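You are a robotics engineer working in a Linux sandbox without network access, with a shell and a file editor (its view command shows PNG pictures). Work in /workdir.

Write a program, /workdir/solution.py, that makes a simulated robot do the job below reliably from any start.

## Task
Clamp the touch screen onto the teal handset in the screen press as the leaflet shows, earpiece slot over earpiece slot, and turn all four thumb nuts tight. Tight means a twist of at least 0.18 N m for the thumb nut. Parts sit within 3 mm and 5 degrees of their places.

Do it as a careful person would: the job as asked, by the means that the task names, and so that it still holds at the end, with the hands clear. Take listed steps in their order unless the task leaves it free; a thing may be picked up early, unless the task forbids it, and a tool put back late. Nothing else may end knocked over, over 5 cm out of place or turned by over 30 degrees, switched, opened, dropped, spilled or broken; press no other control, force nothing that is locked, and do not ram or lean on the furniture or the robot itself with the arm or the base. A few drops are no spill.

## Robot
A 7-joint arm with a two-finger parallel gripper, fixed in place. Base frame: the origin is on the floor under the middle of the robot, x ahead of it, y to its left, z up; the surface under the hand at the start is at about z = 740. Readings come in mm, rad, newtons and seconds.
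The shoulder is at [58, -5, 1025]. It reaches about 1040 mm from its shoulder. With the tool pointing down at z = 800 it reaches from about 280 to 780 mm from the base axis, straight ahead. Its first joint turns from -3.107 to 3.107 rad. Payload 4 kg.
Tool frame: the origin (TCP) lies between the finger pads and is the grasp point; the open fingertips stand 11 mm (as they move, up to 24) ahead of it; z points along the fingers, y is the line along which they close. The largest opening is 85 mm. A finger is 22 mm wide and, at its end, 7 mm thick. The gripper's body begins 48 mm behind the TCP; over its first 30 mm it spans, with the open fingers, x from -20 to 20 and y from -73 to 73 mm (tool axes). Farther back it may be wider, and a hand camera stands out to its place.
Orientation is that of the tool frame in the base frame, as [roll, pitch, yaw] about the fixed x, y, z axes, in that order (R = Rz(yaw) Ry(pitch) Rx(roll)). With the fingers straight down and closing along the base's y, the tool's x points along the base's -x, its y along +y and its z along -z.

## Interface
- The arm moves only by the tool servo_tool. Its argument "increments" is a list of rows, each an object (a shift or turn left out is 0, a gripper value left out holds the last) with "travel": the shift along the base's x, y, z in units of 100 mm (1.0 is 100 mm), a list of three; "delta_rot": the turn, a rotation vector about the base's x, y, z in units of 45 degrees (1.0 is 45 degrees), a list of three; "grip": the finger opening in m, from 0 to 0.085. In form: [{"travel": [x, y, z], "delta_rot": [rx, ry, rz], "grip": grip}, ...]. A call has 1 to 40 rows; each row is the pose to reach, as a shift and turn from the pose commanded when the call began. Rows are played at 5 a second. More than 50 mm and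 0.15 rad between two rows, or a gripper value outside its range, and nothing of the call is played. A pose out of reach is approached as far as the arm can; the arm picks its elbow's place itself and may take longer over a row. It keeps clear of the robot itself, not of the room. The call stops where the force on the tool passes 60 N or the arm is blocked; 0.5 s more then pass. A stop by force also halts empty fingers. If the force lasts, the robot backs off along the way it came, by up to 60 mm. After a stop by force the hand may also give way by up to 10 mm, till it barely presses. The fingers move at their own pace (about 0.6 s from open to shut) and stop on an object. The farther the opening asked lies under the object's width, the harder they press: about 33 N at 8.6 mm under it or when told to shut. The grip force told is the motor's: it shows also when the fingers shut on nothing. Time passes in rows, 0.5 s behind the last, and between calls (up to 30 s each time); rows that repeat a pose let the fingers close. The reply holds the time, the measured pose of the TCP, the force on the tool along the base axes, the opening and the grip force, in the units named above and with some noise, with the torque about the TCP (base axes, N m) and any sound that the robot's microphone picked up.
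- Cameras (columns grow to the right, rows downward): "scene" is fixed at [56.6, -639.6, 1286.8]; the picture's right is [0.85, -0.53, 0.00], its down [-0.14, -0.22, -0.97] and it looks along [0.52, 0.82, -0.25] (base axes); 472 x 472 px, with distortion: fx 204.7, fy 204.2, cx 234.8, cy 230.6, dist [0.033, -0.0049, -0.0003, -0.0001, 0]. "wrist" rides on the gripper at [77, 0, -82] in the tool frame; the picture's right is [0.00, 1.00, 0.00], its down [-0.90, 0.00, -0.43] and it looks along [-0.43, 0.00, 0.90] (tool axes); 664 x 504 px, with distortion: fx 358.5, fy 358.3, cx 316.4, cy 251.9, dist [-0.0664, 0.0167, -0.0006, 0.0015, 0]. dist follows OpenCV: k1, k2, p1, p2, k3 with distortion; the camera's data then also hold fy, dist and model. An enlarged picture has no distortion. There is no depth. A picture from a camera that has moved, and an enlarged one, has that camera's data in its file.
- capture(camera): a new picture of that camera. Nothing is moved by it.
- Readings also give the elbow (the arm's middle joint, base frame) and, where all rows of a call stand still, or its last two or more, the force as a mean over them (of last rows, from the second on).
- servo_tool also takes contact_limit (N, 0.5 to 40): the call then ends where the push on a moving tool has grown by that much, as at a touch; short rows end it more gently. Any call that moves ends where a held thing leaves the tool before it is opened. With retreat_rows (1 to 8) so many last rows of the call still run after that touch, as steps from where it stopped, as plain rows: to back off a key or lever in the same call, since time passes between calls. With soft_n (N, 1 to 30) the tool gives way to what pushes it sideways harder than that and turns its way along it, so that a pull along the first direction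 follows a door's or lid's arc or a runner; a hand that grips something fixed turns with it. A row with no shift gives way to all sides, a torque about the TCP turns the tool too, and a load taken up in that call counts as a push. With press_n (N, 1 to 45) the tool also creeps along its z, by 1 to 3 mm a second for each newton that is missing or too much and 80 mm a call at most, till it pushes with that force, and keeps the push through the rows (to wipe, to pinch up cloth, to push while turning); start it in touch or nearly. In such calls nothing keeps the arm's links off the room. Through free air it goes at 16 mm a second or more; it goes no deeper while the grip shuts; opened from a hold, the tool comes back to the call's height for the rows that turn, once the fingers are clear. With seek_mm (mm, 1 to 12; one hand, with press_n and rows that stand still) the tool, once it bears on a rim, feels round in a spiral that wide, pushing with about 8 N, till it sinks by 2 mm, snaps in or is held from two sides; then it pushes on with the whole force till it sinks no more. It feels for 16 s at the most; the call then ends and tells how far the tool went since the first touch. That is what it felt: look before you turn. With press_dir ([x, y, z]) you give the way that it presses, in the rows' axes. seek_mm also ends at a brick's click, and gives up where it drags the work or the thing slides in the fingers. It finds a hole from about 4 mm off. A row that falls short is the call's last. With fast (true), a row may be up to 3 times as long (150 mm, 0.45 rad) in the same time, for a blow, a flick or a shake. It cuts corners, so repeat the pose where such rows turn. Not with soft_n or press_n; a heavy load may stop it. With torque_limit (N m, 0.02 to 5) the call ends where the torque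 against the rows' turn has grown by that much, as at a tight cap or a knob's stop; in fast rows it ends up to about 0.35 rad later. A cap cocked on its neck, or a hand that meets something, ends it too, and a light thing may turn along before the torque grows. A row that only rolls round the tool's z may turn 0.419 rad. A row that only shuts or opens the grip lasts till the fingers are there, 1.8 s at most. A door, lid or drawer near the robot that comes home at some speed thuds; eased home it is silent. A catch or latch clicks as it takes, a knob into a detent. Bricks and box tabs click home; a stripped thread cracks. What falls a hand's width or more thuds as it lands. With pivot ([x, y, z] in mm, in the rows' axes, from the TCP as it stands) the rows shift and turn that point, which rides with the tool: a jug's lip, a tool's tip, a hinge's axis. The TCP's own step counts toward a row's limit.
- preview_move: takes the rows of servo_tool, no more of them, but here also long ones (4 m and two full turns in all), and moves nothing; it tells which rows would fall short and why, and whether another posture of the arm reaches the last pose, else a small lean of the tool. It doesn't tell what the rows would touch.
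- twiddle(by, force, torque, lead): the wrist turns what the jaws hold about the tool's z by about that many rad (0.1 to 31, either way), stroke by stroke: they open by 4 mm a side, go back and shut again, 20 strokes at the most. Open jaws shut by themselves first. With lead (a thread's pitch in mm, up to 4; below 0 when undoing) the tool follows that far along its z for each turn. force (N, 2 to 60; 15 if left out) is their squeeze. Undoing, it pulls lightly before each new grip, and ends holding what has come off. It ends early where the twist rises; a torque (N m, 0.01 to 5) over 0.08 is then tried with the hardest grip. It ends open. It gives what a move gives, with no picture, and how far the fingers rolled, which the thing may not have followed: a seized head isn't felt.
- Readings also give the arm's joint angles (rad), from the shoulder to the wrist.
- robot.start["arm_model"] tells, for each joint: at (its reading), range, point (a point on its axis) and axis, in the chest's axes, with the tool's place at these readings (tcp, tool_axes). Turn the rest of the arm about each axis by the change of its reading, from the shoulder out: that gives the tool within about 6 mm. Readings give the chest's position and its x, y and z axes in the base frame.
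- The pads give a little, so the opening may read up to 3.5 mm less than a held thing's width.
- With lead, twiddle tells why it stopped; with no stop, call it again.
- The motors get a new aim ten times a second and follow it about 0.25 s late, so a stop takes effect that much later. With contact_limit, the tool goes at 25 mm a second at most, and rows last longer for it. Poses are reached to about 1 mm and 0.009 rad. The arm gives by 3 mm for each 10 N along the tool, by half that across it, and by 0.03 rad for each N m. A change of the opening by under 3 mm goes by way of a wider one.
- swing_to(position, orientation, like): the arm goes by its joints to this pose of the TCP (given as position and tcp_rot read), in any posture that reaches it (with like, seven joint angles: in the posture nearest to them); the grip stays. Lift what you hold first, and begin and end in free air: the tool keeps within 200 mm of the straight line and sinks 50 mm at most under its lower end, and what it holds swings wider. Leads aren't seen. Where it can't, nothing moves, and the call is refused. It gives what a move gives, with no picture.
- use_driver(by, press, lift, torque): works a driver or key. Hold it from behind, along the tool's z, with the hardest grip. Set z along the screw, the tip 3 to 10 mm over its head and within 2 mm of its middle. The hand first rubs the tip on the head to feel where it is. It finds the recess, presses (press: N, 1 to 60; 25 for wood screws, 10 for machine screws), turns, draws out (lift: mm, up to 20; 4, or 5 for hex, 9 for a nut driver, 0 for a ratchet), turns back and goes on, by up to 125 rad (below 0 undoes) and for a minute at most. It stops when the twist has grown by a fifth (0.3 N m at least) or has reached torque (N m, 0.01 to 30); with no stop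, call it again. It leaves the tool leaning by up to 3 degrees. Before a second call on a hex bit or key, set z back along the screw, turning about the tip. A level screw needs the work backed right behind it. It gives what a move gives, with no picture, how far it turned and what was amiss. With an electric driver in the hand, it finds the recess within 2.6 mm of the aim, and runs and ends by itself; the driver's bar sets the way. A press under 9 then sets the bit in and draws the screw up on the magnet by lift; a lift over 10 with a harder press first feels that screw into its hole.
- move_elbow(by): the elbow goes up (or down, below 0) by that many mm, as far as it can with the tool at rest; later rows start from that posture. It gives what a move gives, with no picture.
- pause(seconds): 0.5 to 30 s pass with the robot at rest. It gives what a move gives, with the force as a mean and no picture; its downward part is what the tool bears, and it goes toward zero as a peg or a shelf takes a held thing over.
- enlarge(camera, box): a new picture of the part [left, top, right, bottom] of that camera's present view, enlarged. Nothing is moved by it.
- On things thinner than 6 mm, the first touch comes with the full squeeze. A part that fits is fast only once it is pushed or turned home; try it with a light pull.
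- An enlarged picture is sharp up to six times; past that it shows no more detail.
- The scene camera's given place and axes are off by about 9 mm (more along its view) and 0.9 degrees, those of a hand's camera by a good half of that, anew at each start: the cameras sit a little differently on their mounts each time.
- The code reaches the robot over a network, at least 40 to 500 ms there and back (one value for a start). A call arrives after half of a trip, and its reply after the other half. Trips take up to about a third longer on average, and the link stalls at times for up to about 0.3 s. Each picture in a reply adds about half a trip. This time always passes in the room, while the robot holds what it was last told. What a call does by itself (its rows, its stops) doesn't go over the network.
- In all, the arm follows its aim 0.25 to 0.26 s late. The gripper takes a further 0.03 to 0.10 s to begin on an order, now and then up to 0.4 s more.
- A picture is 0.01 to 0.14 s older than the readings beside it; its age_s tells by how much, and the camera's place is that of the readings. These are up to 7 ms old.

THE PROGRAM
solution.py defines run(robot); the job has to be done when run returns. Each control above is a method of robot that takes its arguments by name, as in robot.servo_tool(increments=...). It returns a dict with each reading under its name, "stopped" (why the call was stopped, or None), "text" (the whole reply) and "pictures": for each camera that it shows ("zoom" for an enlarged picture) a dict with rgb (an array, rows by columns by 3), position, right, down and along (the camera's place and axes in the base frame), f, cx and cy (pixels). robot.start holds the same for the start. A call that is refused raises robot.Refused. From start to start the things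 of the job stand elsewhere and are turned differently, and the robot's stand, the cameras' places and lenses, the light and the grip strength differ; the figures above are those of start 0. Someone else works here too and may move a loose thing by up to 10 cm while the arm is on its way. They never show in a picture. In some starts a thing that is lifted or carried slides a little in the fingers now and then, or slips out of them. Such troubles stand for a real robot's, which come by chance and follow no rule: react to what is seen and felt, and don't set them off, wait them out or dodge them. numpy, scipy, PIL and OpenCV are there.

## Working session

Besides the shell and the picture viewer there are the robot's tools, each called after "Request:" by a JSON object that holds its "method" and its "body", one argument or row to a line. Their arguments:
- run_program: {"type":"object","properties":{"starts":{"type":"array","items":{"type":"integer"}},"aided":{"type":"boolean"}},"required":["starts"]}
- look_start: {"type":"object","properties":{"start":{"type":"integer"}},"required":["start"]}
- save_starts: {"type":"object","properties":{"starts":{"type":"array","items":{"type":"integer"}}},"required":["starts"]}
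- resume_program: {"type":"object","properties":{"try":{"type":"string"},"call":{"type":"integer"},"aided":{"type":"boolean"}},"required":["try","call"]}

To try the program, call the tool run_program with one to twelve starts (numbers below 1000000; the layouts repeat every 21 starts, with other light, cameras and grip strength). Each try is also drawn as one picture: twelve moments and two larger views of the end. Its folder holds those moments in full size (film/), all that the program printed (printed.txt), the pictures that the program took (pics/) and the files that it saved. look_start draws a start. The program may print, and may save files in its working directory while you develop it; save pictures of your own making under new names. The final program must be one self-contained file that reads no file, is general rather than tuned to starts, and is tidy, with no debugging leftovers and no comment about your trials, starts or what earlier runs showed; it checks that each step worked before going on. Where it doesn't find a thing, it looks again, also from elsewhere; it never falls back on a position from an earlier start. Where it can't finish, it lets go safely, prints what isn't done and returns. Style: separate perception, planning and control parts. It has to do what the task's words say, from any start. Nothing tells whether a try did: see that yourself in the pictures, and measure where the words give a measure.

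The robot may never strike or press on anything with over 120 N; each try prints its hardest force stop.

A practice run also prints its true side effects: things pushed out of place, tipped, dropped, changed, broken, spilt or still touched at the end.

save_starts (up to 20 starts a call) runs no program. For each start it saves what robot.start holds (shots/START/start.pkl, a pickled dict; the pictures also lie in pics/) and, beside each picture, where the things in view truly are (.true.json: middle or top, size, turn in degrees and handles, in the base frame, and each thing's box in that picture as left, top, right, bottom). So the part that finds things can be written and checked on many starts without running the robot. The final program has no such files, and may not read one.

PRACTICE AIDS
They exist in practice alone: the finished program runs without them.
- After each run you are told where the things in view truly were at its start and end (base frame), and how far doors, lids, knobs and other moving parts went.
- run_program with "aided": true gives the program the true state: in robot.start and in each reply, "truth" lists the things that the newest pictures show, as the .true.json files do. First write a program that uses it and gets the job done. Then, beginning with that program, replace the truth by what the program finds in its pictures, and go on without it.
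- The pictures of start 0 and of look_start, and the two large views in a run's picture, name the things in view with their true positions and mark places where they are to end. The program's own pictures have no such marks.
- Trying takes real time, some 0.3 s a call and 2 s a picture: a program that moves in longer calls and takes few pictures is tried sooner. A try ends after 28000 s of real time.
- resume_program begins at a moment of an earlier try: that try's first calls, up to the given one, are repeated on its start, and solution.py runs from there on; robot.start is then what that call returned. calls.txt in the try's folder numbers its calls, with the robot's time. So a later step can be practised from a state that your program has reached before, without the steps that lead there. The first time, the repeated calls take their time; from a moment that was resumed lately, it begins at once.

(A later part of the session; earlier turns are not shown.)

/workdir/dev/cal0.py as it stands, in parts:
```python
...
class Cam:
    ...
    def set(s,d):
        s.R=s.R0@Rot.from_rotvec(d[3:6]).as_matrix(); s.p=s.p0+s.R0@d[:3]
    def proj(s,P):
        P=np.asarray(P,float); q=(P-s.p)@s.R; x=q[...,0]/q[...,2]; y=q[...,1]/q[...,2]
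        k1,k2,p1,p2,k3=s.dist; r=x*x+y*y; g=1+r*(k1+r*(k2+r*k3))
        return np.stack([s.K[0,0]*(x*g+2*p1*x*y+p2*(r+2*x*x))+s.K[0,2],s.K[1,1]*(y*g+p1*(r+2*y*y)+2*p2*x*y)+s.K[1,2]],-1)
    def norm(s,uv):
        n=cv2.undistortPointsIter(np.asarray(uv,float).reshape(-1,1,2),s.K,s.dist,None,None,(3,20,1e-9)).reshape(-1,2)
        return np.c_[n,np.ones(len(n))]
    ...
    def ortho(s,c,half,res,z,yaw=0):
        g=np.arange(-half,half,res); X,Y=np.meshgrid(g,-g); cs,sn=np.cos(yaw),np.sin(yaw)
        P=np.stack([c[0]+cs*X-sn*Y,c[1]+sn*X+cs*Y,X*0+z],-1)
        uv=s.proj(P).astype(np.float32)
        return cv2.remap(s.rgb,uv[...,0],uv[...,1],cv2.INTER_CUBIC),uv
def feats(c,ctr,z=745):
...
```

View /workdir/view/a.png

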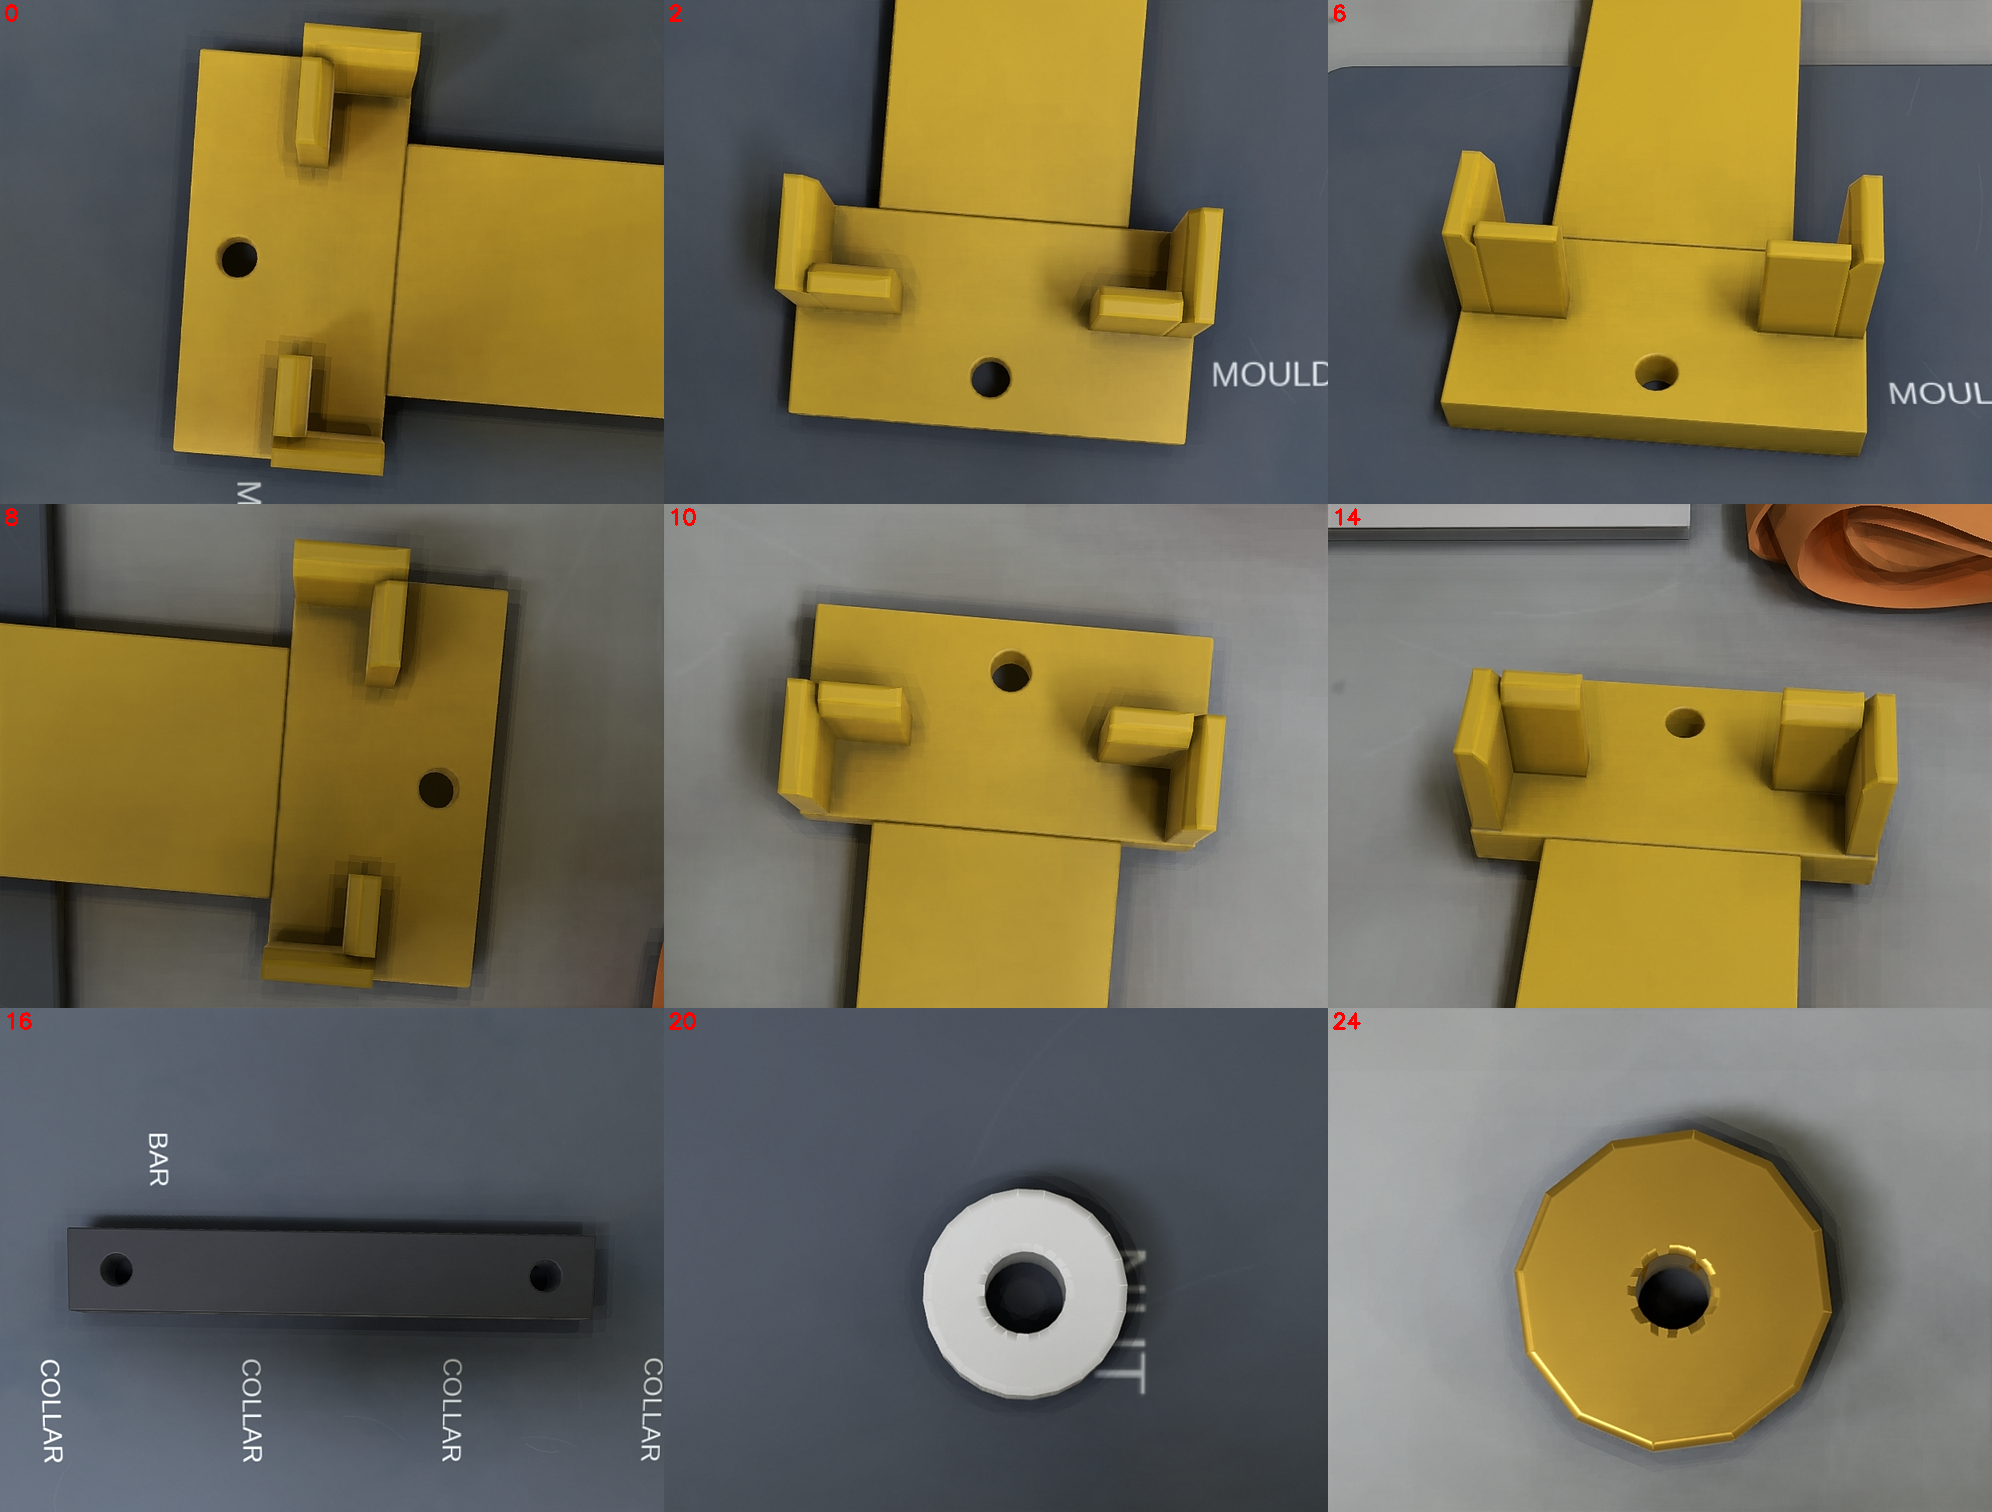

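View /workdir/view/b.png

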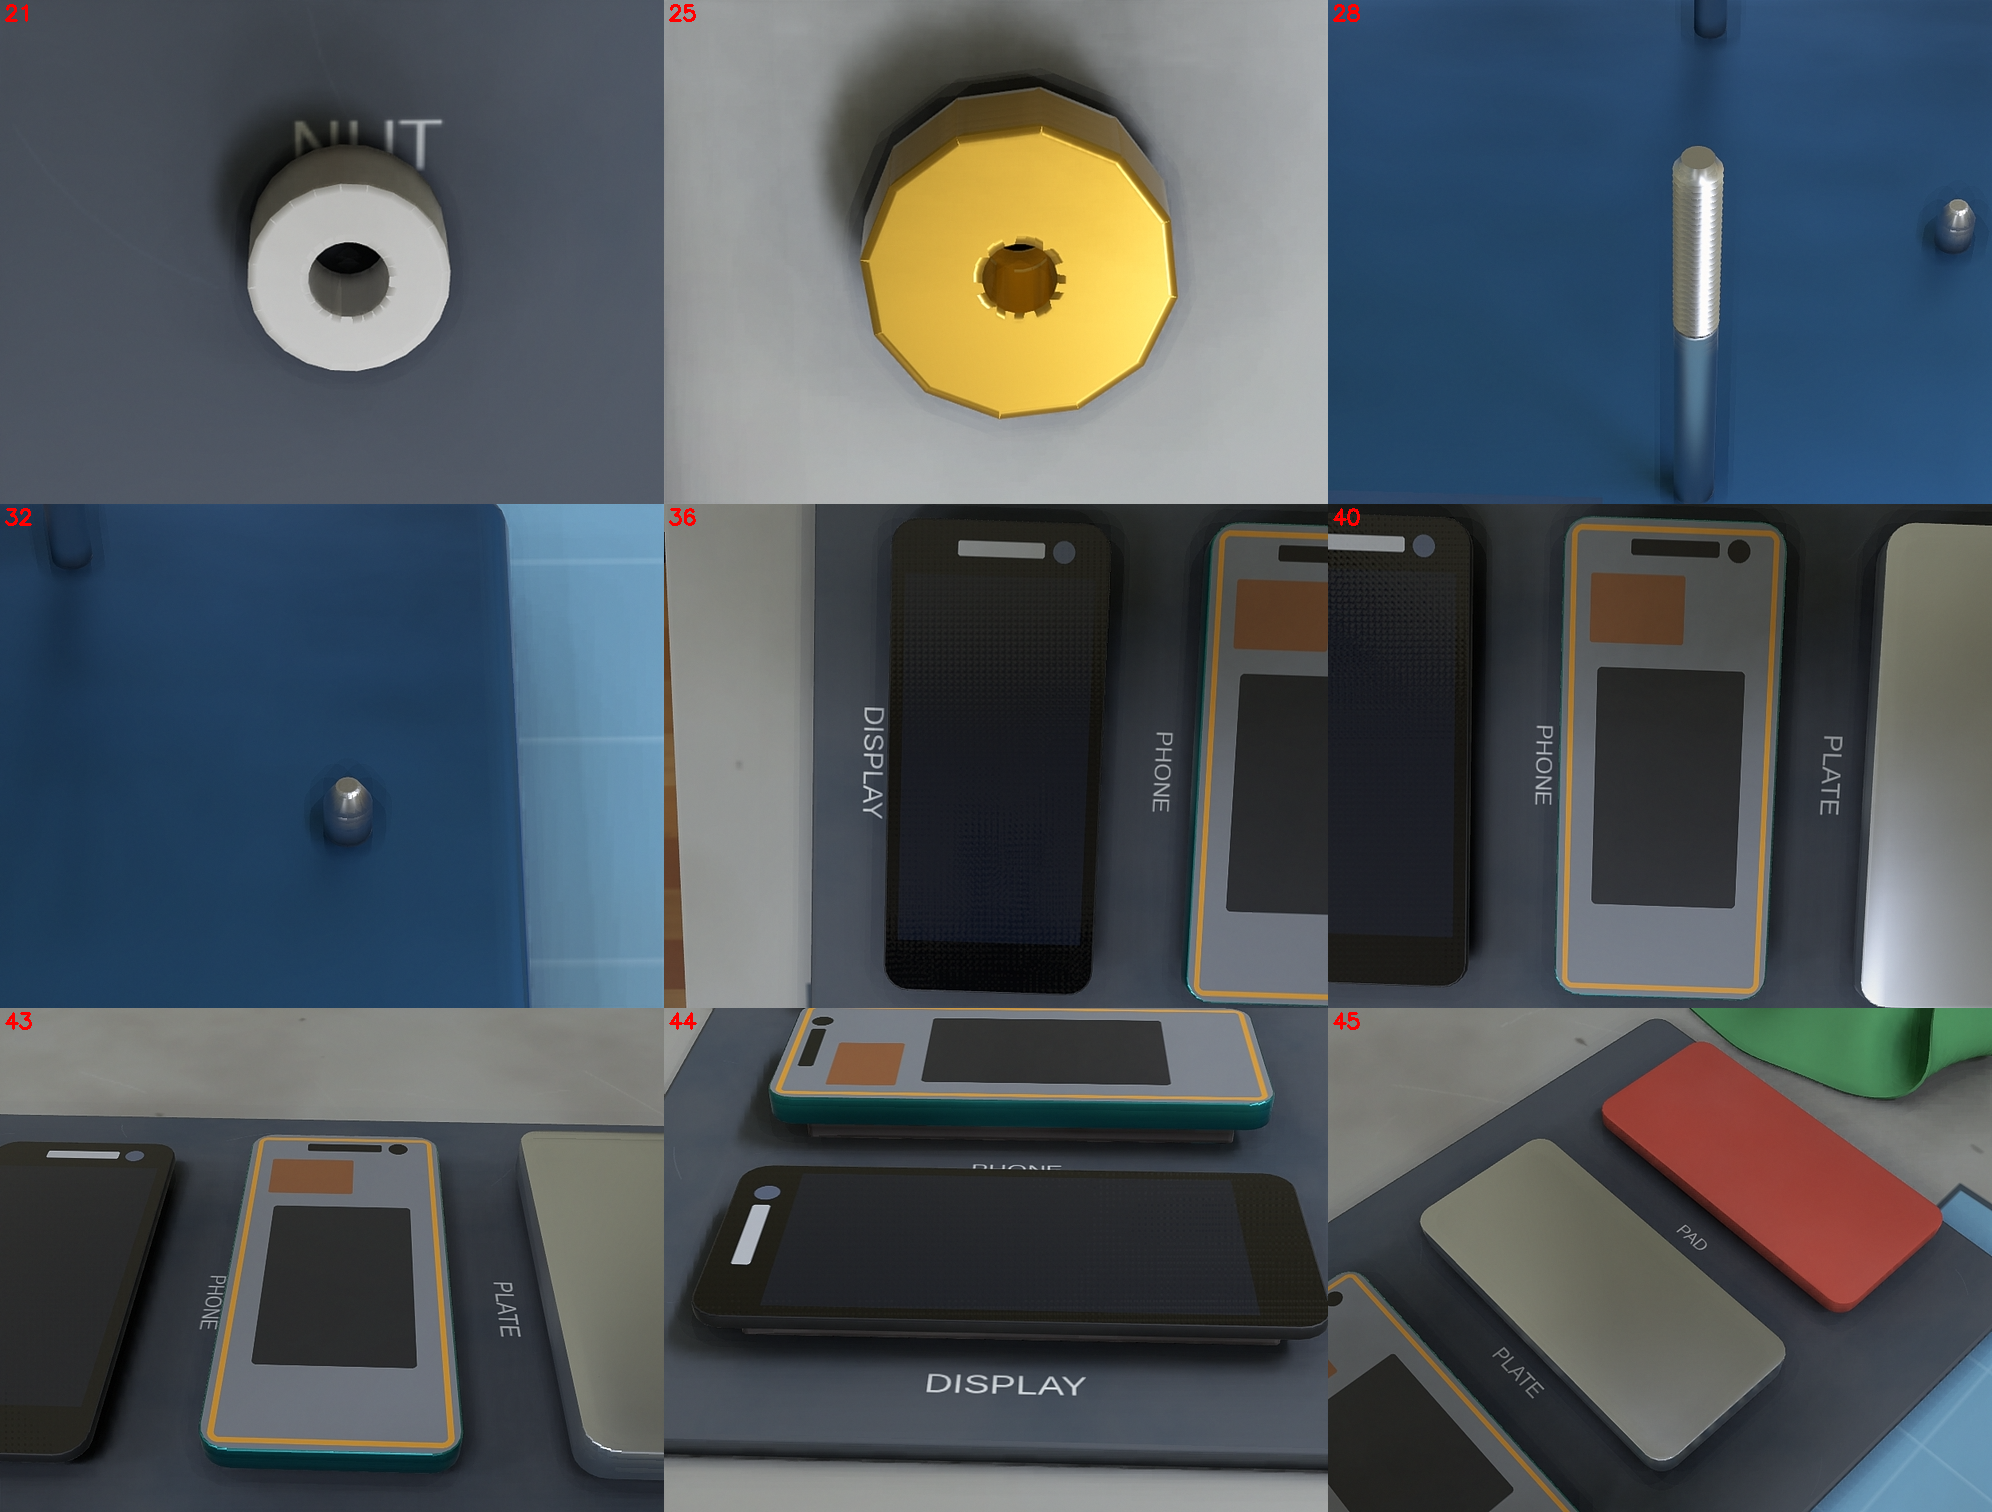

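```bash
cd /workdir; cat > dev/t1.py <<'E'
import pickle,numpy as np,sys
sys.path.insert(0,'dev')
from cal0 import *
np.set_printoptions(suppress=True,linewidth=150)
for f in ['runs/005_start0/log.pkl','runs/006_start0/log.pkl']:
    L=pickle.load(open(f,'rb'))['log']
    A=[];b=[];rr=[]
    for l in L:
        R=Rot.from_euler('xyz',l['last']['tcp_rot']).as_matrix(); c=Cam(l['pic'])
        A.append(np.c_[R,np.eye(3)]); b.append(c.p0-l['last']['position']); rr.append(Rot.from_matrix(R.T@c.R0).as_rotvec())
    x=np.linalg.lstsq(np.vstack(A),np.concatenate(b),rcond=None)[0]
    r=(np.vstack(A)@x-np.concatenate(b)).reshape(-1,3)
    print(x.round(2),r.std(0).round(3),abs(r).max(0).round(2),np.mean(rr,0).round(4),np.std(rr,0).round(4))
for s in range(20):
    d=pickle.load(open(f'shots/{s}/start.pkl','rb')); R=Rot.from_euler('xyz',d['tcp_rot']).as_matrix(); c=Cam(d['pictures']['wrist'])
    m=d['arm_model']
    print(s,(R.T@(c.p0-d['position'])).round(1),Rot.from_matrix(R.T@c.R0).as_rotvec().round(4),c.K[0,0],c.K[0,2],c.dist,m['point'][0],m['point'][1])
E
python3 dev/t1.py
```

```text
[ 76.88   0.05 -81.39   0.38   0.29   0.4 ] [0.162 0.133 0.182] [0.48 0.38 0.47] [-0.3488 -0.349   1.542 ] [0.0008 0.0006 0.0006]
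[ 76.9   -0.03 -81.34   0.36   0.29   0.42] [0.162 0.183 0.263] [0.46 0.38 0.73] [-0.3487 -0.3488  1.5423] [0.0009 0.001  0.0008]
0 [ 76.5   0.2 -81.7] [-0.3502 -0.3488  1.5421] 358.5 316.4 [-0.0664  0.0167 -0.0006  0.0015  0.    ] [60.0, 0.0, -128.4] [58.3, -5.1, 0.0]
1 [ 76.7  -0.3 -81.7] [-0.348  -0.3508  1.5428] 358.5 316.4 [-0.0664  0.0167 -0.0006  0.0015  0.    ] [60.0, 0.0, -128.4] [61.7, -5.1, 0.0]
2 [ 77.3   0.  -81.6] [-0.349  -0.3469  1.5448] 358.5 316.4 [-0.0664  0.0167 -0.0006  0.0015  0.    ] [60.0, 0.0, -128.4] [64.1, -3.5, 0.0]
3 [ 76.9  -0.7 -82. ] [-0.3491 -0.3469  1.5428] 358.5 316.4 [-0.0664  0.0167 -0.0006  0.0015  0.    ] [60.0, 0.0, -128.4] [64.3, 3.3, 0.0]
4 [ 76.8  -0.4 -81.7] [-0.3479 -0.3487  1.5408] 358.5 316.4 [-0.0664  0.0167 -0.0006  0.0015  0.    ] [60.0, 0.0, -128.4] [65.4, -0.5, 0.0]
5 [ 77.2   0.1 -81.9] [-0.3498 -0.3476  1.5413] 358.5 316.4 [-0.0664  0.0167 -0.0006  0.0015  0.    ] [60.0, 0.0, -128.4] [65.3, -0.9, 0.0]
6 [ 76.5   0.3 -81.6] [-0.3457 -0.3496  1.5432] 358.5 316.4 [-0.0664  0.0167 -0.0006  0.0015  0.    ] [60.0, 0.0, -128.4] [65.3, -0.6, 0.0]
7 [ 76.5  -0.2 -81.8] [-0.3492 -0.3488  1.5409] 358.5 316.4 [-0.0664  0.0167 -0.0006  0.0015  0.    ] [60.0, 0.0, -128.4] [65.2, -1.3, 0.0]
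8 [ 76.6  -0.3 -81.7] [-0.3485 -0.3485  1.5429] 358.5 316.4 [-0.0664  0.0167 -0.0006  0.0015  0.    ] [60.0, 0.0, -128.4] [61.2, -5.2, 0.0]
9 [ 76.6  -0.4 -82. ] [-0.3486 -0.3482  1.5406] 358.5 316.4 [-0.0664  0.0167 -0.0006  0.0015  0.    ] [60.0, 0.0, -128.4] [63.2, -4.3, 0.0]
10 [ 76.7   0.6 -81.7] [-0.3513 -0.3492  1.543 ] 358.5 316.4 [-0.0664  0.0167 -0.0006  0.0015  0.    ] [60.0, 0.0, -128.4] [64.9, -2.3, 0.0]
11 [ 77.4  -0.3 -81.5] [-0.3502 -0.3495  1.5416] 358.5 316.4 [-0.0664  0.0167 -0.0006  0.0015  0.    ] [60.0, 0.0, -128.4] [60.2, -5.4, 0.0]
12 [ 76.9   0.3 -81.6] [-0.3494 -0.3481  1.5436] 358.5 316.4 [-0.0664  0.0167 -0.0006  0.0015  0.    ] [60.0, 0.0, -128.4] [65.4, -0.1, 0.0]
13 [ 77.2   0.6 -82. ] [-0.3496 -0.3513  1.5413] 358.5 316.4 [-0.0664  0.0167 -0.0006  0.0015  0.    ] [60.0, 0.0, -128.4] [56.4, -4.0, 0.0]
14 [ 77.2  -0.7 -81.7] [-0.3487 -0.3504  1.542 ] 358.5 316.4 [-0.0664  0.0167 -0.0006  0.0015  0.    ] [60.0, 0.0, -128.4] [57.3, -4.7, 0.0]
15 [ 77.4  -0.2 -81.6] [-0.3515 -0.3502  1.542 ] 358.5 316.4 [-0.0664  0.0167 -0.0006  0.0015  0.    ] [60.0, 0.0, -128.4] [61.5, -5.2, 0.0]
16 [ 77.6  -0.  -81.9] [-0.3473 -0.3491  1.5427] 358.5 316.4 [-0.0664  0.0167 -0.0006  0.0015  0.    ] [60.0, 0.0, -128.4] [65.4, 0.3, 0.0]
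17 [ 77.2   0.5 -81.9] [-0.3491 -0.3476  1.5454] 358.5 316.4 [-0.0664  0.0167 -0.0006  0.0015  0.    ] [60.0, 0.0, -128.4] [65.0, -1.9, 0.0]
18 [ 77.1  -0.1 -81.7] [-0.3505 -0.3477  1.543 ] 358.5 316.4 [-0.0664  0.0167 -0.0006  0.0015  0.    ] [60.0, 0.0, -128.4] [57.4, -4.7, 0.0]
19 [ 74.3   0.4 -75.8] [-0.3473 -0.3465  1.5453] 358.5 316.4 [-0.0664  0.0167 -0.0006  0.0015  0.    ] [60.0, 0.0, -128.4] [64.1, 3.4, 0.0]
```

```bash
cd /workdir; cat > dev/t2.py <<'E'
import pickle,numpy as np,sys
sys.path.insert(0,'dev')
from cal0 import *
np.set_printoptions(suppress=True,linewidth=150)
L=pickle.load(open('runs/005_start0/log.pkl','rb'))['log']
idx=range(1,16,2);ctr=(586,355)
C={i:Cam(L[i]['pic']) for i in idx}; F={i:feats(C[i],ctr) for i in idx}
M=[]
for i,j in itertools.combinations(idx,2):
    a,b=F[i],F[j]
    D=np.linalg.norm(a[0][:,None]-b[0][None],axis=2)
    E=np.sqrt(np.maximum((a[2]**2).sum(1)[:,None]+(b[2]**2).sum(1)[None]-2*a[2]@b[2].T,0)); E[D>22]=1e3
    k=E.argmin(1); s=np.sort(E,1); ok=(s[:,0]<200)&(s[:,0]<0.6*s[:,1])&(E.argmin(0)[k]==np.arange(len(k)))
    if ok.sum(): M.append((C[i],C[j],C[i].norm(a[1][ok]),C[j].norm(b[1][k[ok]])))
def res(x,per=False):
    out=[]
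    for a,b,na,nb in M:
        a.set(x);b.set(x)
        u=na@a.R.T; v=nb@b.R.T; n=np.cross(u,v); nn=np.linalg.norm(n,axis=1)
        out.append(n@(b.p-a.p)/nn)
    return out if per else np.concatenate(out)
for mode in ('given','tcp'):
    if mode=='tcp':
        for i in idx:
            l=L[i];R=Rot.from_euler('xyz',l['last']['tcp_rot']).as_matrix()
            C[i].p0=l['last']['position']+R@[76.9,0,-81.7]; C[i].R0=R@Rot.from_rotvec([-0.3488,-0.3489,1.5421]).as_matrix()
    x=np.zeros(6)
    for fs in (3,1,0.3,0.15): x=least_squares(res,x,loss='cauchy',f_scale=fs,x_scale=[1,1,1,.005,.005,.005]).x
    r=res(x); print(mode,len(r),x[:3].round(2),(x[3:]*1000).round(2),np.median(abs(r)))
    m=np.array([np.median(o[abs(o)<1]) for o in res(x,True) if len(o)>15]); print(m.round(2),m.std())
E
python3 dev/t2.py
```

```text
given 2115 [-1.08 -3.44  7.89] [-2.59 -0.01  3.78] 0.1390089961090532
[ 0.01  0.09  0.29  0.01 -0.03 -0.04 -0.1   0.09  0.15 -0.01 -0.   -0.05  0.01 -0.07  0.07  0.01 -0.01 -0.04  0.26  0.03  0.11 -0.2  -0.01 -0.05
 -0.11 -0.05 -0.03 -0.08] 0.10238558255073635
tcp 2115 [-1.63 -3.41  8.55] [-2.74  2.2   2.01] 0.23041536371573798
[ 0.14  0.31 -0.08  0.27  0.08  0.06 -0.06  0.35 -0.21 -0.25 -0.08 -0.09 -0.13  0.24  0.09  0.15  0.12  0.11 -0.49 -0.02 -0.11  0.08 -0.24 -0.01
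 -0.41 -0.11 -0.13 -0.51] 0.2182485346178155
```

```bash
cd /workdir; cat > dev/t3.py <<'E'
import pickle,numpy as np,sys
sys.path.insert(0,'dev')
from cal0 import *
np.set_printoptions(suppress=True,linewidth=150,precision=2)
D=np.array([-1.05,-3.4,7.8,-.0025,0,.0038])
L5=pickle.load(open('runs/005_start0/log.pkl','rb'))['log']
L6=pickle.load(open('runs/006_start0/log.pkl','rb'))['log']
def tri(obs):
    A=np.zeros((3,3));b=np.zeros(3);rays=[]
    for l,uv in obs:
        c=Cam(l['pic'],D); d=(c.norm([uv])@c.R.T)[0]; d/=np.linalg.norm(d); Mx=np.eye(3)-np.outer(d,d); A+=Mx; b+=Mx@c.p; rays.append((Mx,c.p))
    P=np.linalg.solve(A,b); return P,max(np.linalg.norm(Mx@(P-p)) for Mx,p in rays)
def show(l,c,z,yaw,half=100,res=0.2,crop=None,step=10):
    cam=Cam(l['pic'],D); im,_=cam.ortho(c,half,res,z,np.radians(yaw)); im=im[:,:,::-1].copy()
    ov=im.copy()
    for t in np.arange(-half,half+1,step):
        k=int(round((t+half)/res)); cv2.line(ov,(k,0),(k,im.shape[0]),(0,0,255) if t==0 else (0,255,0),1); cv2.line(ov,(0,k),(im.shape[1],k),(0,0,255) if t==0 else (0,255,0),1)
    im=cv2.addWeighted(im,.75,ov,.25,0)
    if crop: im=im[int((half-crop)/res):int((half+crop)/res)]
    return im
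if __name__=='__main__':
    B={}
    for n,o in dict(s1=[(1,(210,134)),(5,(173-40,215)),(9,(306,429))],s2=[(1,(468,144)),(9,(93,328))],p1=[(1,(146,256)),(9,(403,353))],p2=[(1,(527,268)),(9,(69,174))],s3=[(1,(229,440)),(9,(429,166))],s4=[(1,(436,445)),(9,(238,47))]).items():
        for k in range(2,len(o)+1): print(n,tri([(L5[i],uv) for i,uv in (o[:1]+o[k-1:k])]))
    print('mould hole',tri([(L6[0],(237,257)),(L6[2],(327,377)),(L6[6],(328,373))]))
    print('mould hole2',tri([(L6[8],(439,284)),(L6[10],(347,167)),(L6[14],(357,219))]))
    print('collar',tri([(L6[20],(361,285)),(L6[21],(349,280))]))
    print('nut',tri([(L6[24],(346,284)),(L6[25],(356,277))]))
    a=show(L5[1],(586,355),756.3,-92,110,0.2,80); b=show(L6[16],(459,93),757,179,110,0.2,20); c=show(L6[36],(408,623),756,-92,110,0.2,40);d=show(L6[40],(491,620),760,-92,110,0.2,40)
    cv2.imwrite('view/a.png',np.vstack([a,b,c,d]))
E
python3 dev/t3.py
```

```text
s1 (array([523.6 , 340.11, 761.02]), np.float64(33.97721795741411))
s1 (array([533.15, 318.52, 817.26]), np.float64(0.06663491485506008))
s2 (array([535.76, 393.75, 818.32]), np.float64(0.2724517377023248))
p1 (array([582.1 , 279.12, 766.04]), np.float64(0.45418132131875666))
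p2 (array([587.6 , 432.2 , 765.44]), np.float64(0.2524870961969654))
s3 (array([637.32, 315.49, 816.7 ]), np.float64(0.6748802221867363))
s4 (array([640.64, 391.61, 814.85]), np.float64(0.35849454544316744))
mould hole (array([599.93, 131.98, 752.81]), np.float64(0.13946803718125172))
mould hole2 (array([755.16, 118.54, 752.75]), np.float64(0.25643107968881607))
collar (array([538.42,  -1.86, 754.73]), np.float64(0.16555092420537823))
nut (array([529.67, -81.27, 753.55]), np.float64(0.08189957301786052))
```

View /workdir/view/a.png

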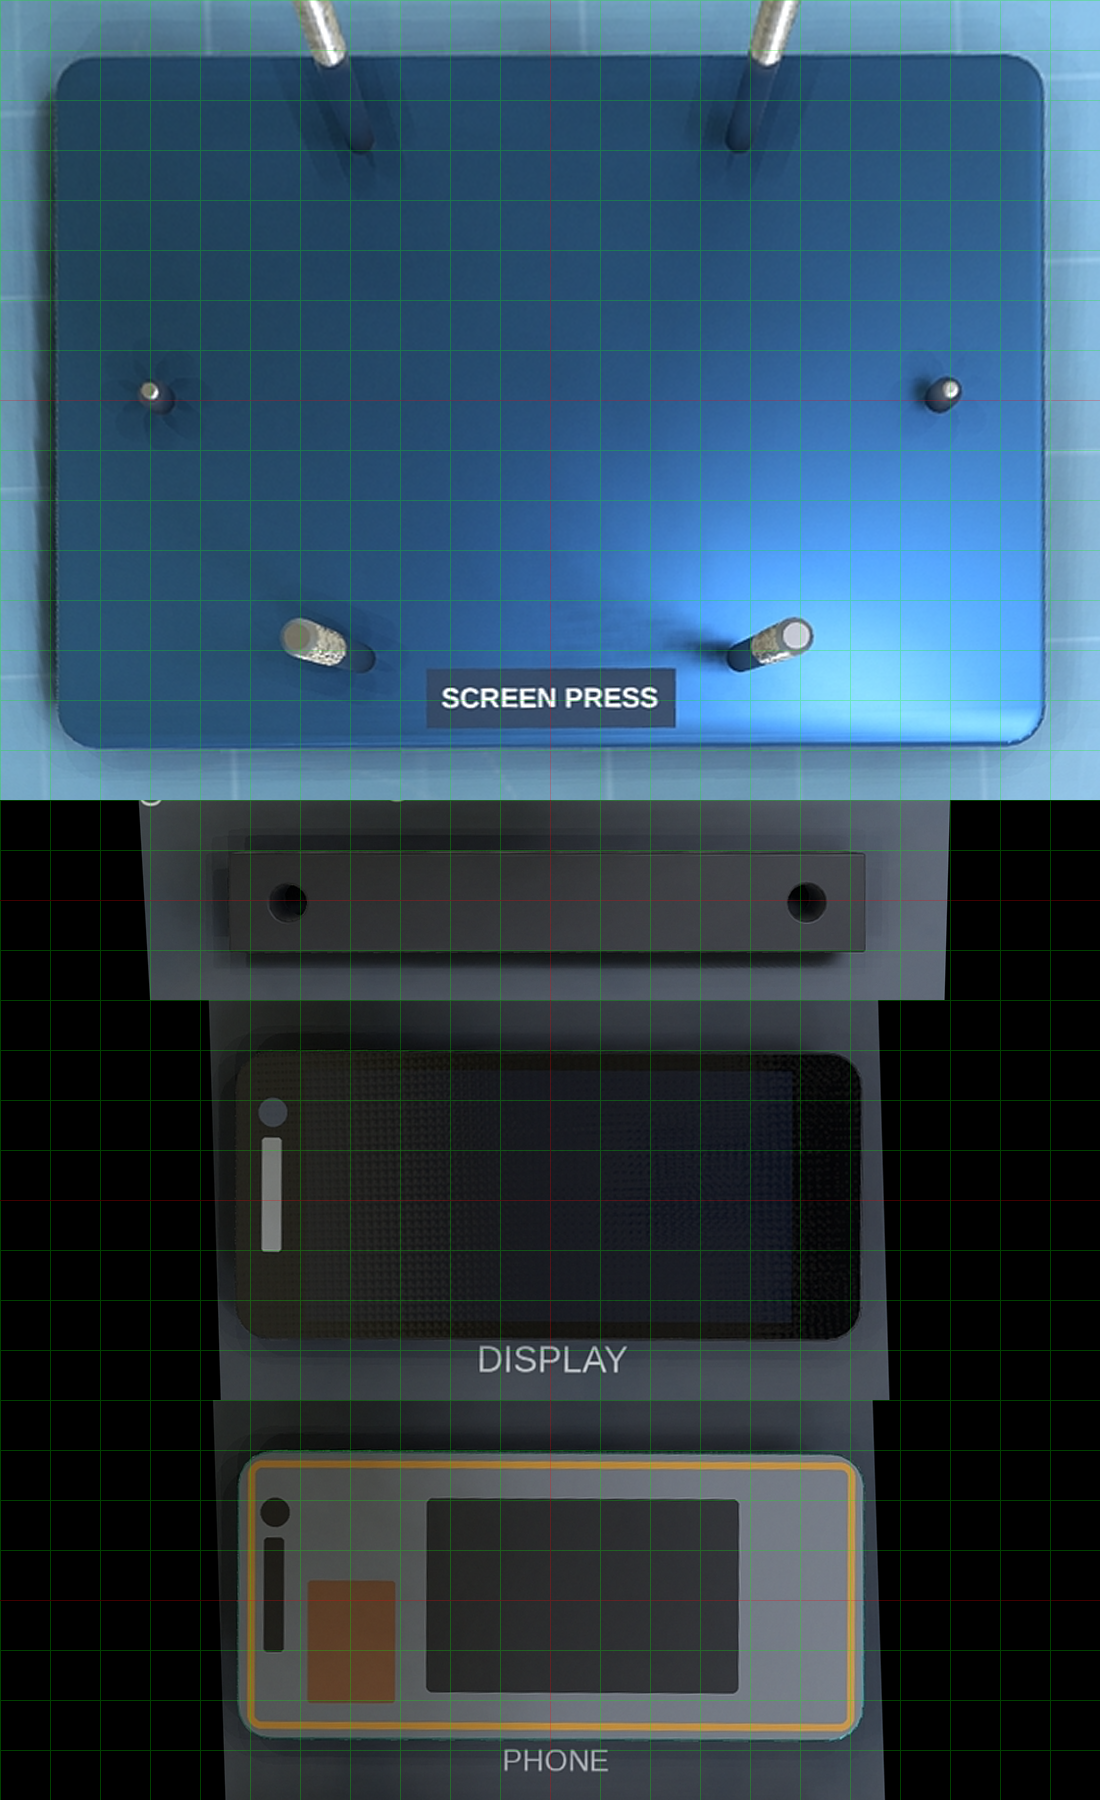

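```bash
cd /workdir; cat > dev/t4.py <<'E'
import sys
sys.path.insert(0,'dev')
from t3 import *
yaw=np.degrees(np.arctan2(118.54-131.98,755.16-599.93)); c=np.array([677.55,125.26]); u=np.array([np.cos(np.radians(yaw)),np.sin(np.radians(yaw))])
a=show(L6[2],c-60*u,752.8,yaw,40,0.12,step=5); b=show(L6[2],c-60*u,772.8,yaw,40,0.12,step=5); b2=show(L6[0],c-60*u,772.8,yaw,40,0.12,step=5)
n=show(L6[24],(529.67,-81.27),753.4,0,20,0.06,step=2); k=show(L6[20],(538.42,-1.86),754.5,0,20,0.06,step=2); s=show(L6[28],(533.15,318.52),817.6,0,20,0.06,step=2)
cv2.imwrite('view/a.png',np.vstack([np.hstack([a,b,b2]),np.hstack([n,k,s])]))
# stud side heights
cam=Cam(L6[28]['pic'],D)
for z in (756.3,780,790,792,794,810,815,816,818): print(z,cam.proj([533.15,318.52,z]))
cam=Cam(L6[32]['pic'],D)
for z in (756.3,760,762,764,765,766): print(z,cam.proj([583.0,277.2,z]))
cam=Cam(L6[6]['pic'],D); v=np.array([-u[1],u[0]])
for x,y,z in ((-49,29.6,752.8),(-49,29.6,766),(-49,29.6,768),(-49,29.6,770),(-49,32,772.8),(-49,35,772.8),(-87,35,752.8),(-87,35,744.8)): print(x,y,z,cam.proj([*(c+x*u+y*v),z]))
cv2.imwrite('view/b.png',cv2.resize(L6[6]['pic']['rgb'][130:330,100:260,::-1],None,fx=4,fy=4,interpolation=cv2.INTER_CUBIC))
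E
python3 dev/t4.py
```

```text
756.3 [366.44 488.8 ]
780 [368.17 378.31]
790 [368.99 325.96]
792 [369.16 315.03]
794 [369.33 303.94]
810 [370.82 208.93]
815 [371.33 176.74]
816 [371.43 170.15]
818 [371.64 156.8 ]
756.3 [348.53 325.69]
760 [348.55 304.41]
762 [348.55 292.65]
764 [348.56 280.71]
765 [348.56 274.67]
766 [348.57 268.59]
-49 29.6 752.8 [179.34 230.2 ]
-49 29.6 766 [169.18 177.03]
-49 29.6 768 [167.53 168.38]
-49 29.6 770 [165.84 159.56]
-49 32 772.8 [149.05 146.03]
-49 35 772.8 [131.1  144.95]
-87 35 752.8 [110.23 403.63]
-87 35 744.8 [119.05 429.13]
```

View /workdir/view/a.png

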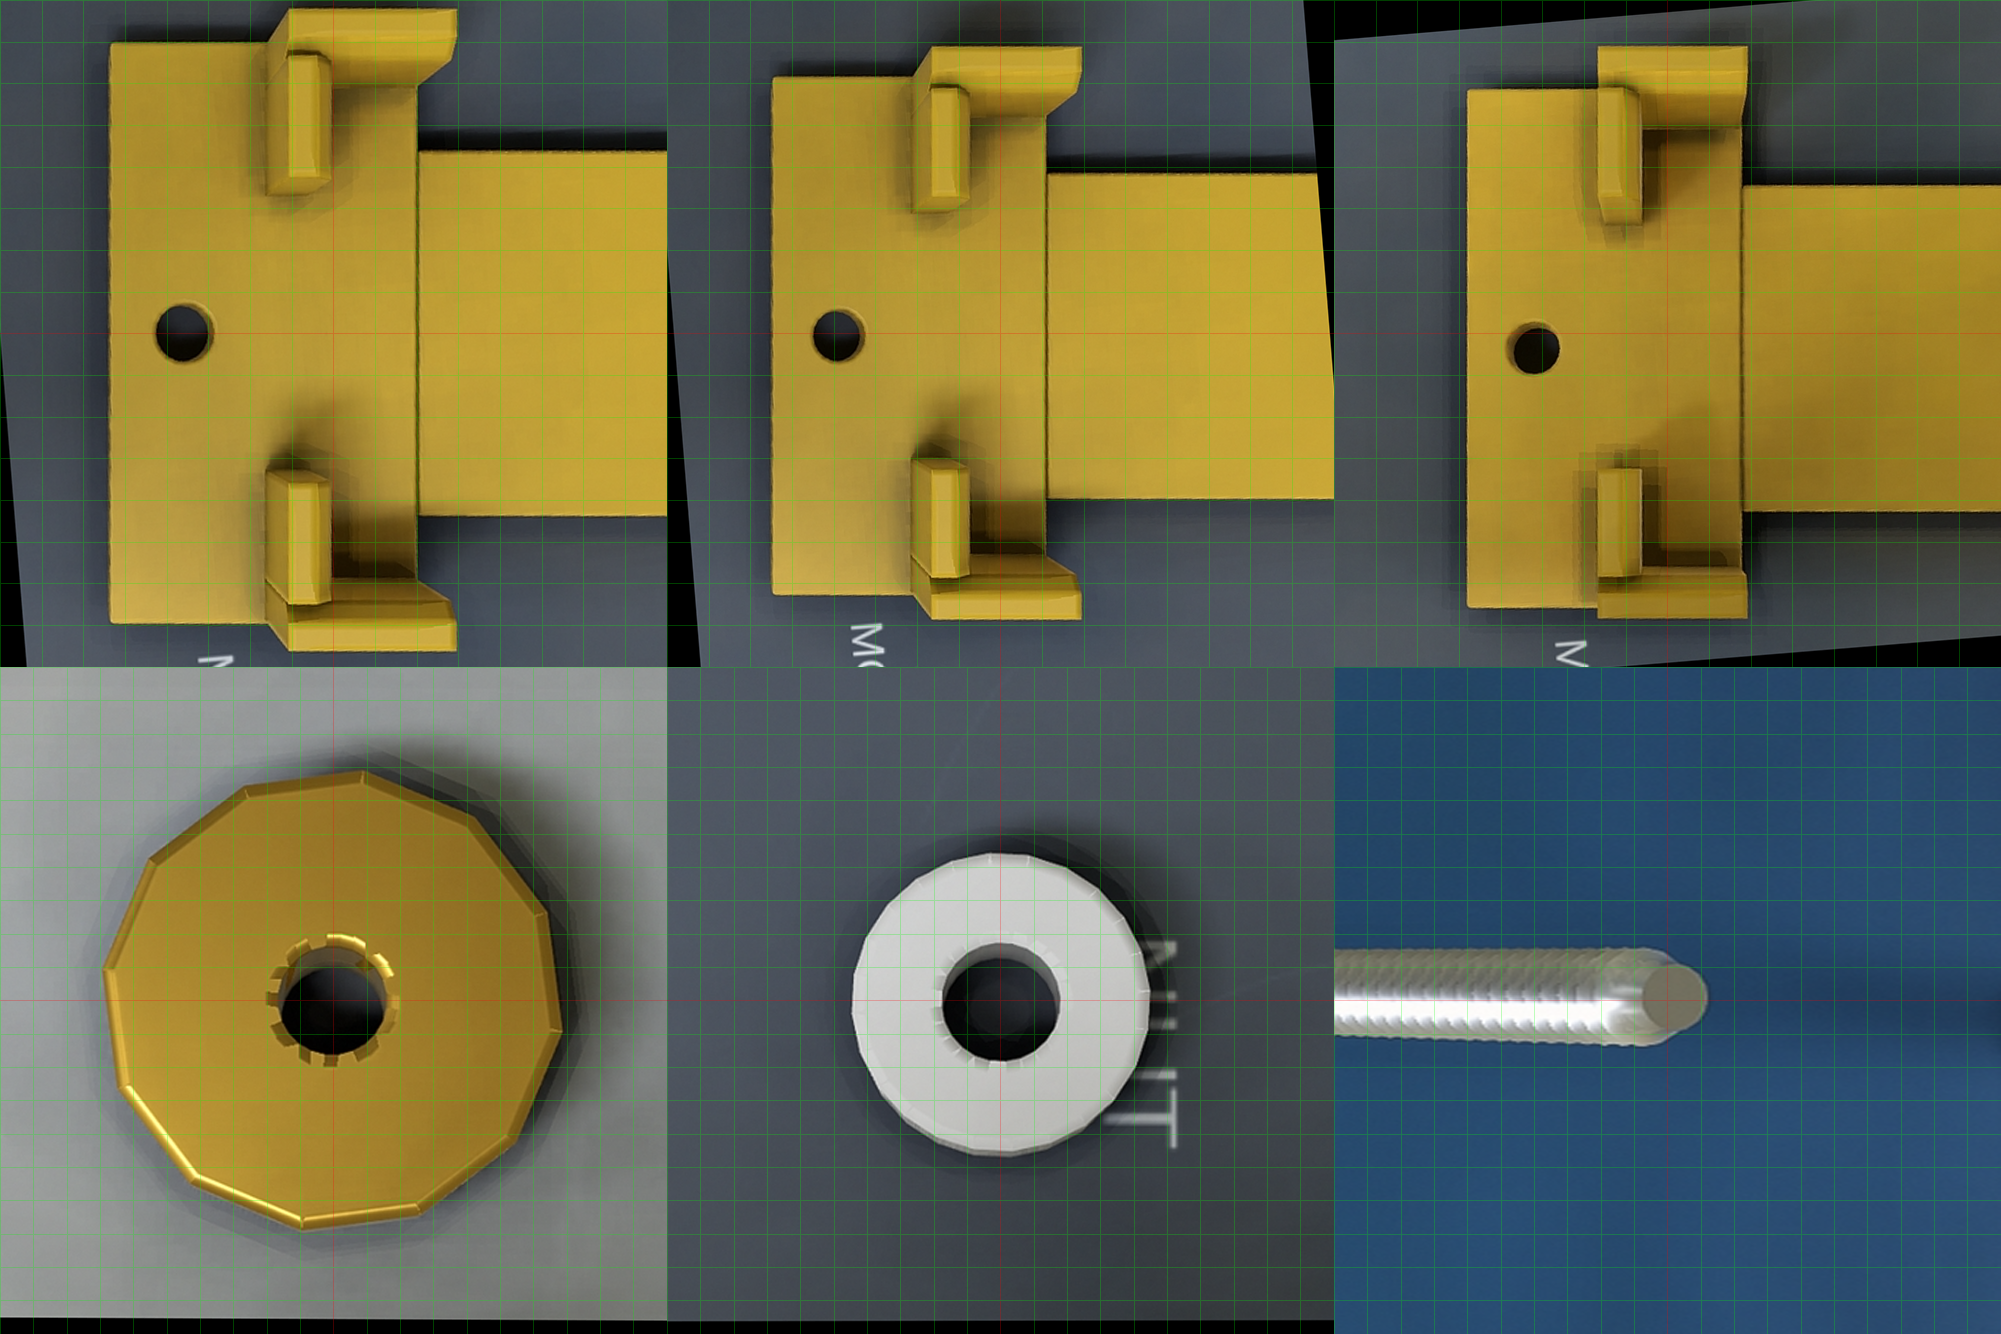

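```bash
cd /workdir; cat > dev/ctl0.py <<'E'
import numpy as np, cv2, pickle, time
from scipy.spatial.transform import Rotation as Rot
np.set_printoptions(suppress=True,precision=2,linewidth=160)
UP=np.array([0,0,1.])
def unit(v): return np.asarray(v,float)/np.linalg.norm(v)
def rot(v): return Rot.from_rotvec(v).as_matrix()
def rotvec(R): return Rot.from_matrix(R).as_rotvec()
def pose(R=np.eye(3),p=(0,0,0)):
    T=np.eye(4); T[:3,:3]=R; T[:3,3]=p; return T
def wrap(a): return (a+np.pi)%(2*np.pi)-np.pi
def downward(yaw,pitch=0,roll=0): return rot([0,0,yaw])@rot([np.pi,0,0])@rot([0,pitch,0])@rot([roll,0,0])
def split(R):
    ax=np.cross(-UP,R[:,2]); s=np.linalg.norm(ax); lean=ax*(np.arctan2(s,-R[2,2])/s if s>1e-9 else 0)
    x=rot(-lean)@R[:,0]; return np.arctan2(x[1],x[0]),lean
S=np.array([60,0,1025.]); L1,L2,L3=420.8,314.4,309.5
def joints(T):
    t=T[:3,2]; w=T[:3,3]-L3*t-S; d=np.linalg.norm(w)
    az=np.arctan2(w[1],w[0]); er=np.array([np.cos(az),np.sin(az),0]); n=np.cross(UP,er)
    j4=np.arccos(np.clip((d*d-L1*L1-L2*L2)/(2*L1*L2),-1,1))
    j2=np.arccos(w[2]/d)-np.arctan2(L2*np.sin(j4),L1+L2*np.cos(j4))
    f=np.sin(j2+j4)*er+np.cos(j2+j4)*UP; m=unit(np.cross(f,t))
    ang=lambda a,b,ax: np.arctan2(np.cross(a,b)@ax,a@b)
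    return np.array([az,j2,0,j4,ang(n,m,-f),np.arccos(f@t),ang(m,-T[:3,1],-t)]),d
LOG=[]
class Arm:
    def __init__(s,robot): s.r=robot; s.last=robot.start
    @property
    def T(s): return pose(Rot.from_euler('xyz',s.last['tcp_rot']).as_matrix(),s.last['position'])
    def play(s,poses,grip=None,**kw):
        T=s.T
        rows=[{'travel':((P[:3,3]-T[:3,3])/100).tolist(),'delta_rot':(rotvec(P[:3,:3]@T[:3,:3].T)/(np.pi/4)).tolist()} for P in poses]
        if grip is not None:
            for r in rows: r['grip']=grip/1000
        s.last=s.r.servo_tool(increments=rows,**kw); return s.last
    def line(s,G,step=40,hold=1,**kw):
        T=s.T; d=G[:3,3]-T[:3,3]; rv=rotvec(G[:3,:3]@T[:3,:3].T)
        n=max(1,int(np.ceil(max(np.linalg.norm(d)/step,np.linalg.norm(rv)/0.13))))
        return s.play([pose(rot(rv*k/n)@T[:3,:3],T[:3,3]+d*k/n) for k in list(range(1,n+1))+[n]*hold],**kw)
    def coords(s,T):
        yaw,lean=split(T[:3,:3]); p=T[:3,3]-S; az=np.arctan2(p[1],p[0])
        return np.array([az,np.hypot(p[0],p[1]),T[2,3],wrap(yaw-az),*(rot([0,0,-az])@lean)[:2]])
    def frm(s,c):
        Z=rot([0,0,c[0]]); return pose(Z@rot([c[4],c[5],0])@downward(c[3]),[S[0]+c[1]*np.cos(c[0]),S[1]+c[1]*np.sin(c[0]),c[2]])
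    def travel(s,G,grip=None):
        a=s.coords(s.T); b=s.coords(G); j7=s.last['joint angles'][6]
        if abs(a[3])>2.4 and a[3]*j7<0: a[3]+=2*np.pi*np.sign(j7)
        d=b-a; n=max(1,int(np.ceil(max((abs(d[0])*max(a[1],b[1])+np.hypot(d[1],d[2]))/42,(abs(d[0]+d[3])+np.hypot(d[4],d[5])+abs(d[0])*np.hypot(*b[4:]))/0.135))))
        P=[s.frm(a+d*k/n) for k in range(1,n+1)]
        while P:
            s.play(P[:20]+([P[-1]] if len(P)<=20 else []),grip); P=P[20:]
            s.elbow()
        return s.last
    def elbow(s):
        j,_=joints(s.T); low=S[2]+L1*np.cos(j[1])-s.last['elbow'][2]
        if low>12:
            b=s.last['joint angles']; s.last=s.r.move_elbow(by=low+5); print('  elbow',low.round(),b,'->',s.last['joint angles'],s.last['clock'])
def shot(a,tag,z=None,c=(316,180)):
    if z is None: r=a.r.capture(camera='wrist'); pic=r['pictures']['wrist']
    else:
        w,h=332/z,252/z
        r=a.r.enlarge(camera='wrist',box=[int(c[0]-w),int(c[1]-h),int(c[0]+w),int(c[1]+h)]); pic=r['pictures']['zoom']
    LOG.append(dict(tag=tag,pic=pic,last={k:v for k,v in a.last.items() if k not in('pictures','truth')},truth=r.get('truth'))); return pic
def save(robot):
    pickle.dump(dict(start=robot.start,log=LOG),open('log.pkl','wb'))
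E
cp dev/ctl0.py solution.py; cat >> solution.py <<'E'
def run(robot):
    a=Arm(robot); r=np.radians
    t0=time.time()
    print(a.last['joint angles'])
    c=a.coords(a.T)
    if a.last['joint angles'][1]<0 or abs(a.last['joint angles'][2])>1.6:
        G=a.frm([c[0],450,1050,r(110),0,0]); j,_=joints(G)
        a.line(a.frm([c[0],450,1050,c[3],0,0])); a.line(G); print(a.last['joint angles'])
        try:
            a.last=robot.swing_to(position=G[:3,3].tolist(),orientation=Rot.from_matrix(G[:3,:3]).as_euler('xyz').tolist(),like=j.tolist()); print('swing',j,a.last['text'])
        except robot.Refused as e: print('refused',e)
    for az in (-5,20,45,70,95):
        G=a.frm([r(az),560,990,r(100),0,0]); a.travel(G); shot(a,'A'); print(az,joints(G),a.last['joint angles'],a.last['clock'],a.T[:3,3]-G[:3,3],rotvec(G[:3,:3].T@a.T[:3,:3])*1000)
    for az in (95,73,51,29,7,-15):
        G=a.frm([r(az),610,970,r(0),0,-r(25)]); a.travel(G); shot(a,'B'); print(az,joints(G),a.last['joint angles'],a.last['clock'],a.T[:3,3]-G[:3,3],rotvec(G[:3,:3].T@a.T[:3,:3])*1000)
    save(robot); print(time.time()-t0)
E
```

```text
(no output)
```

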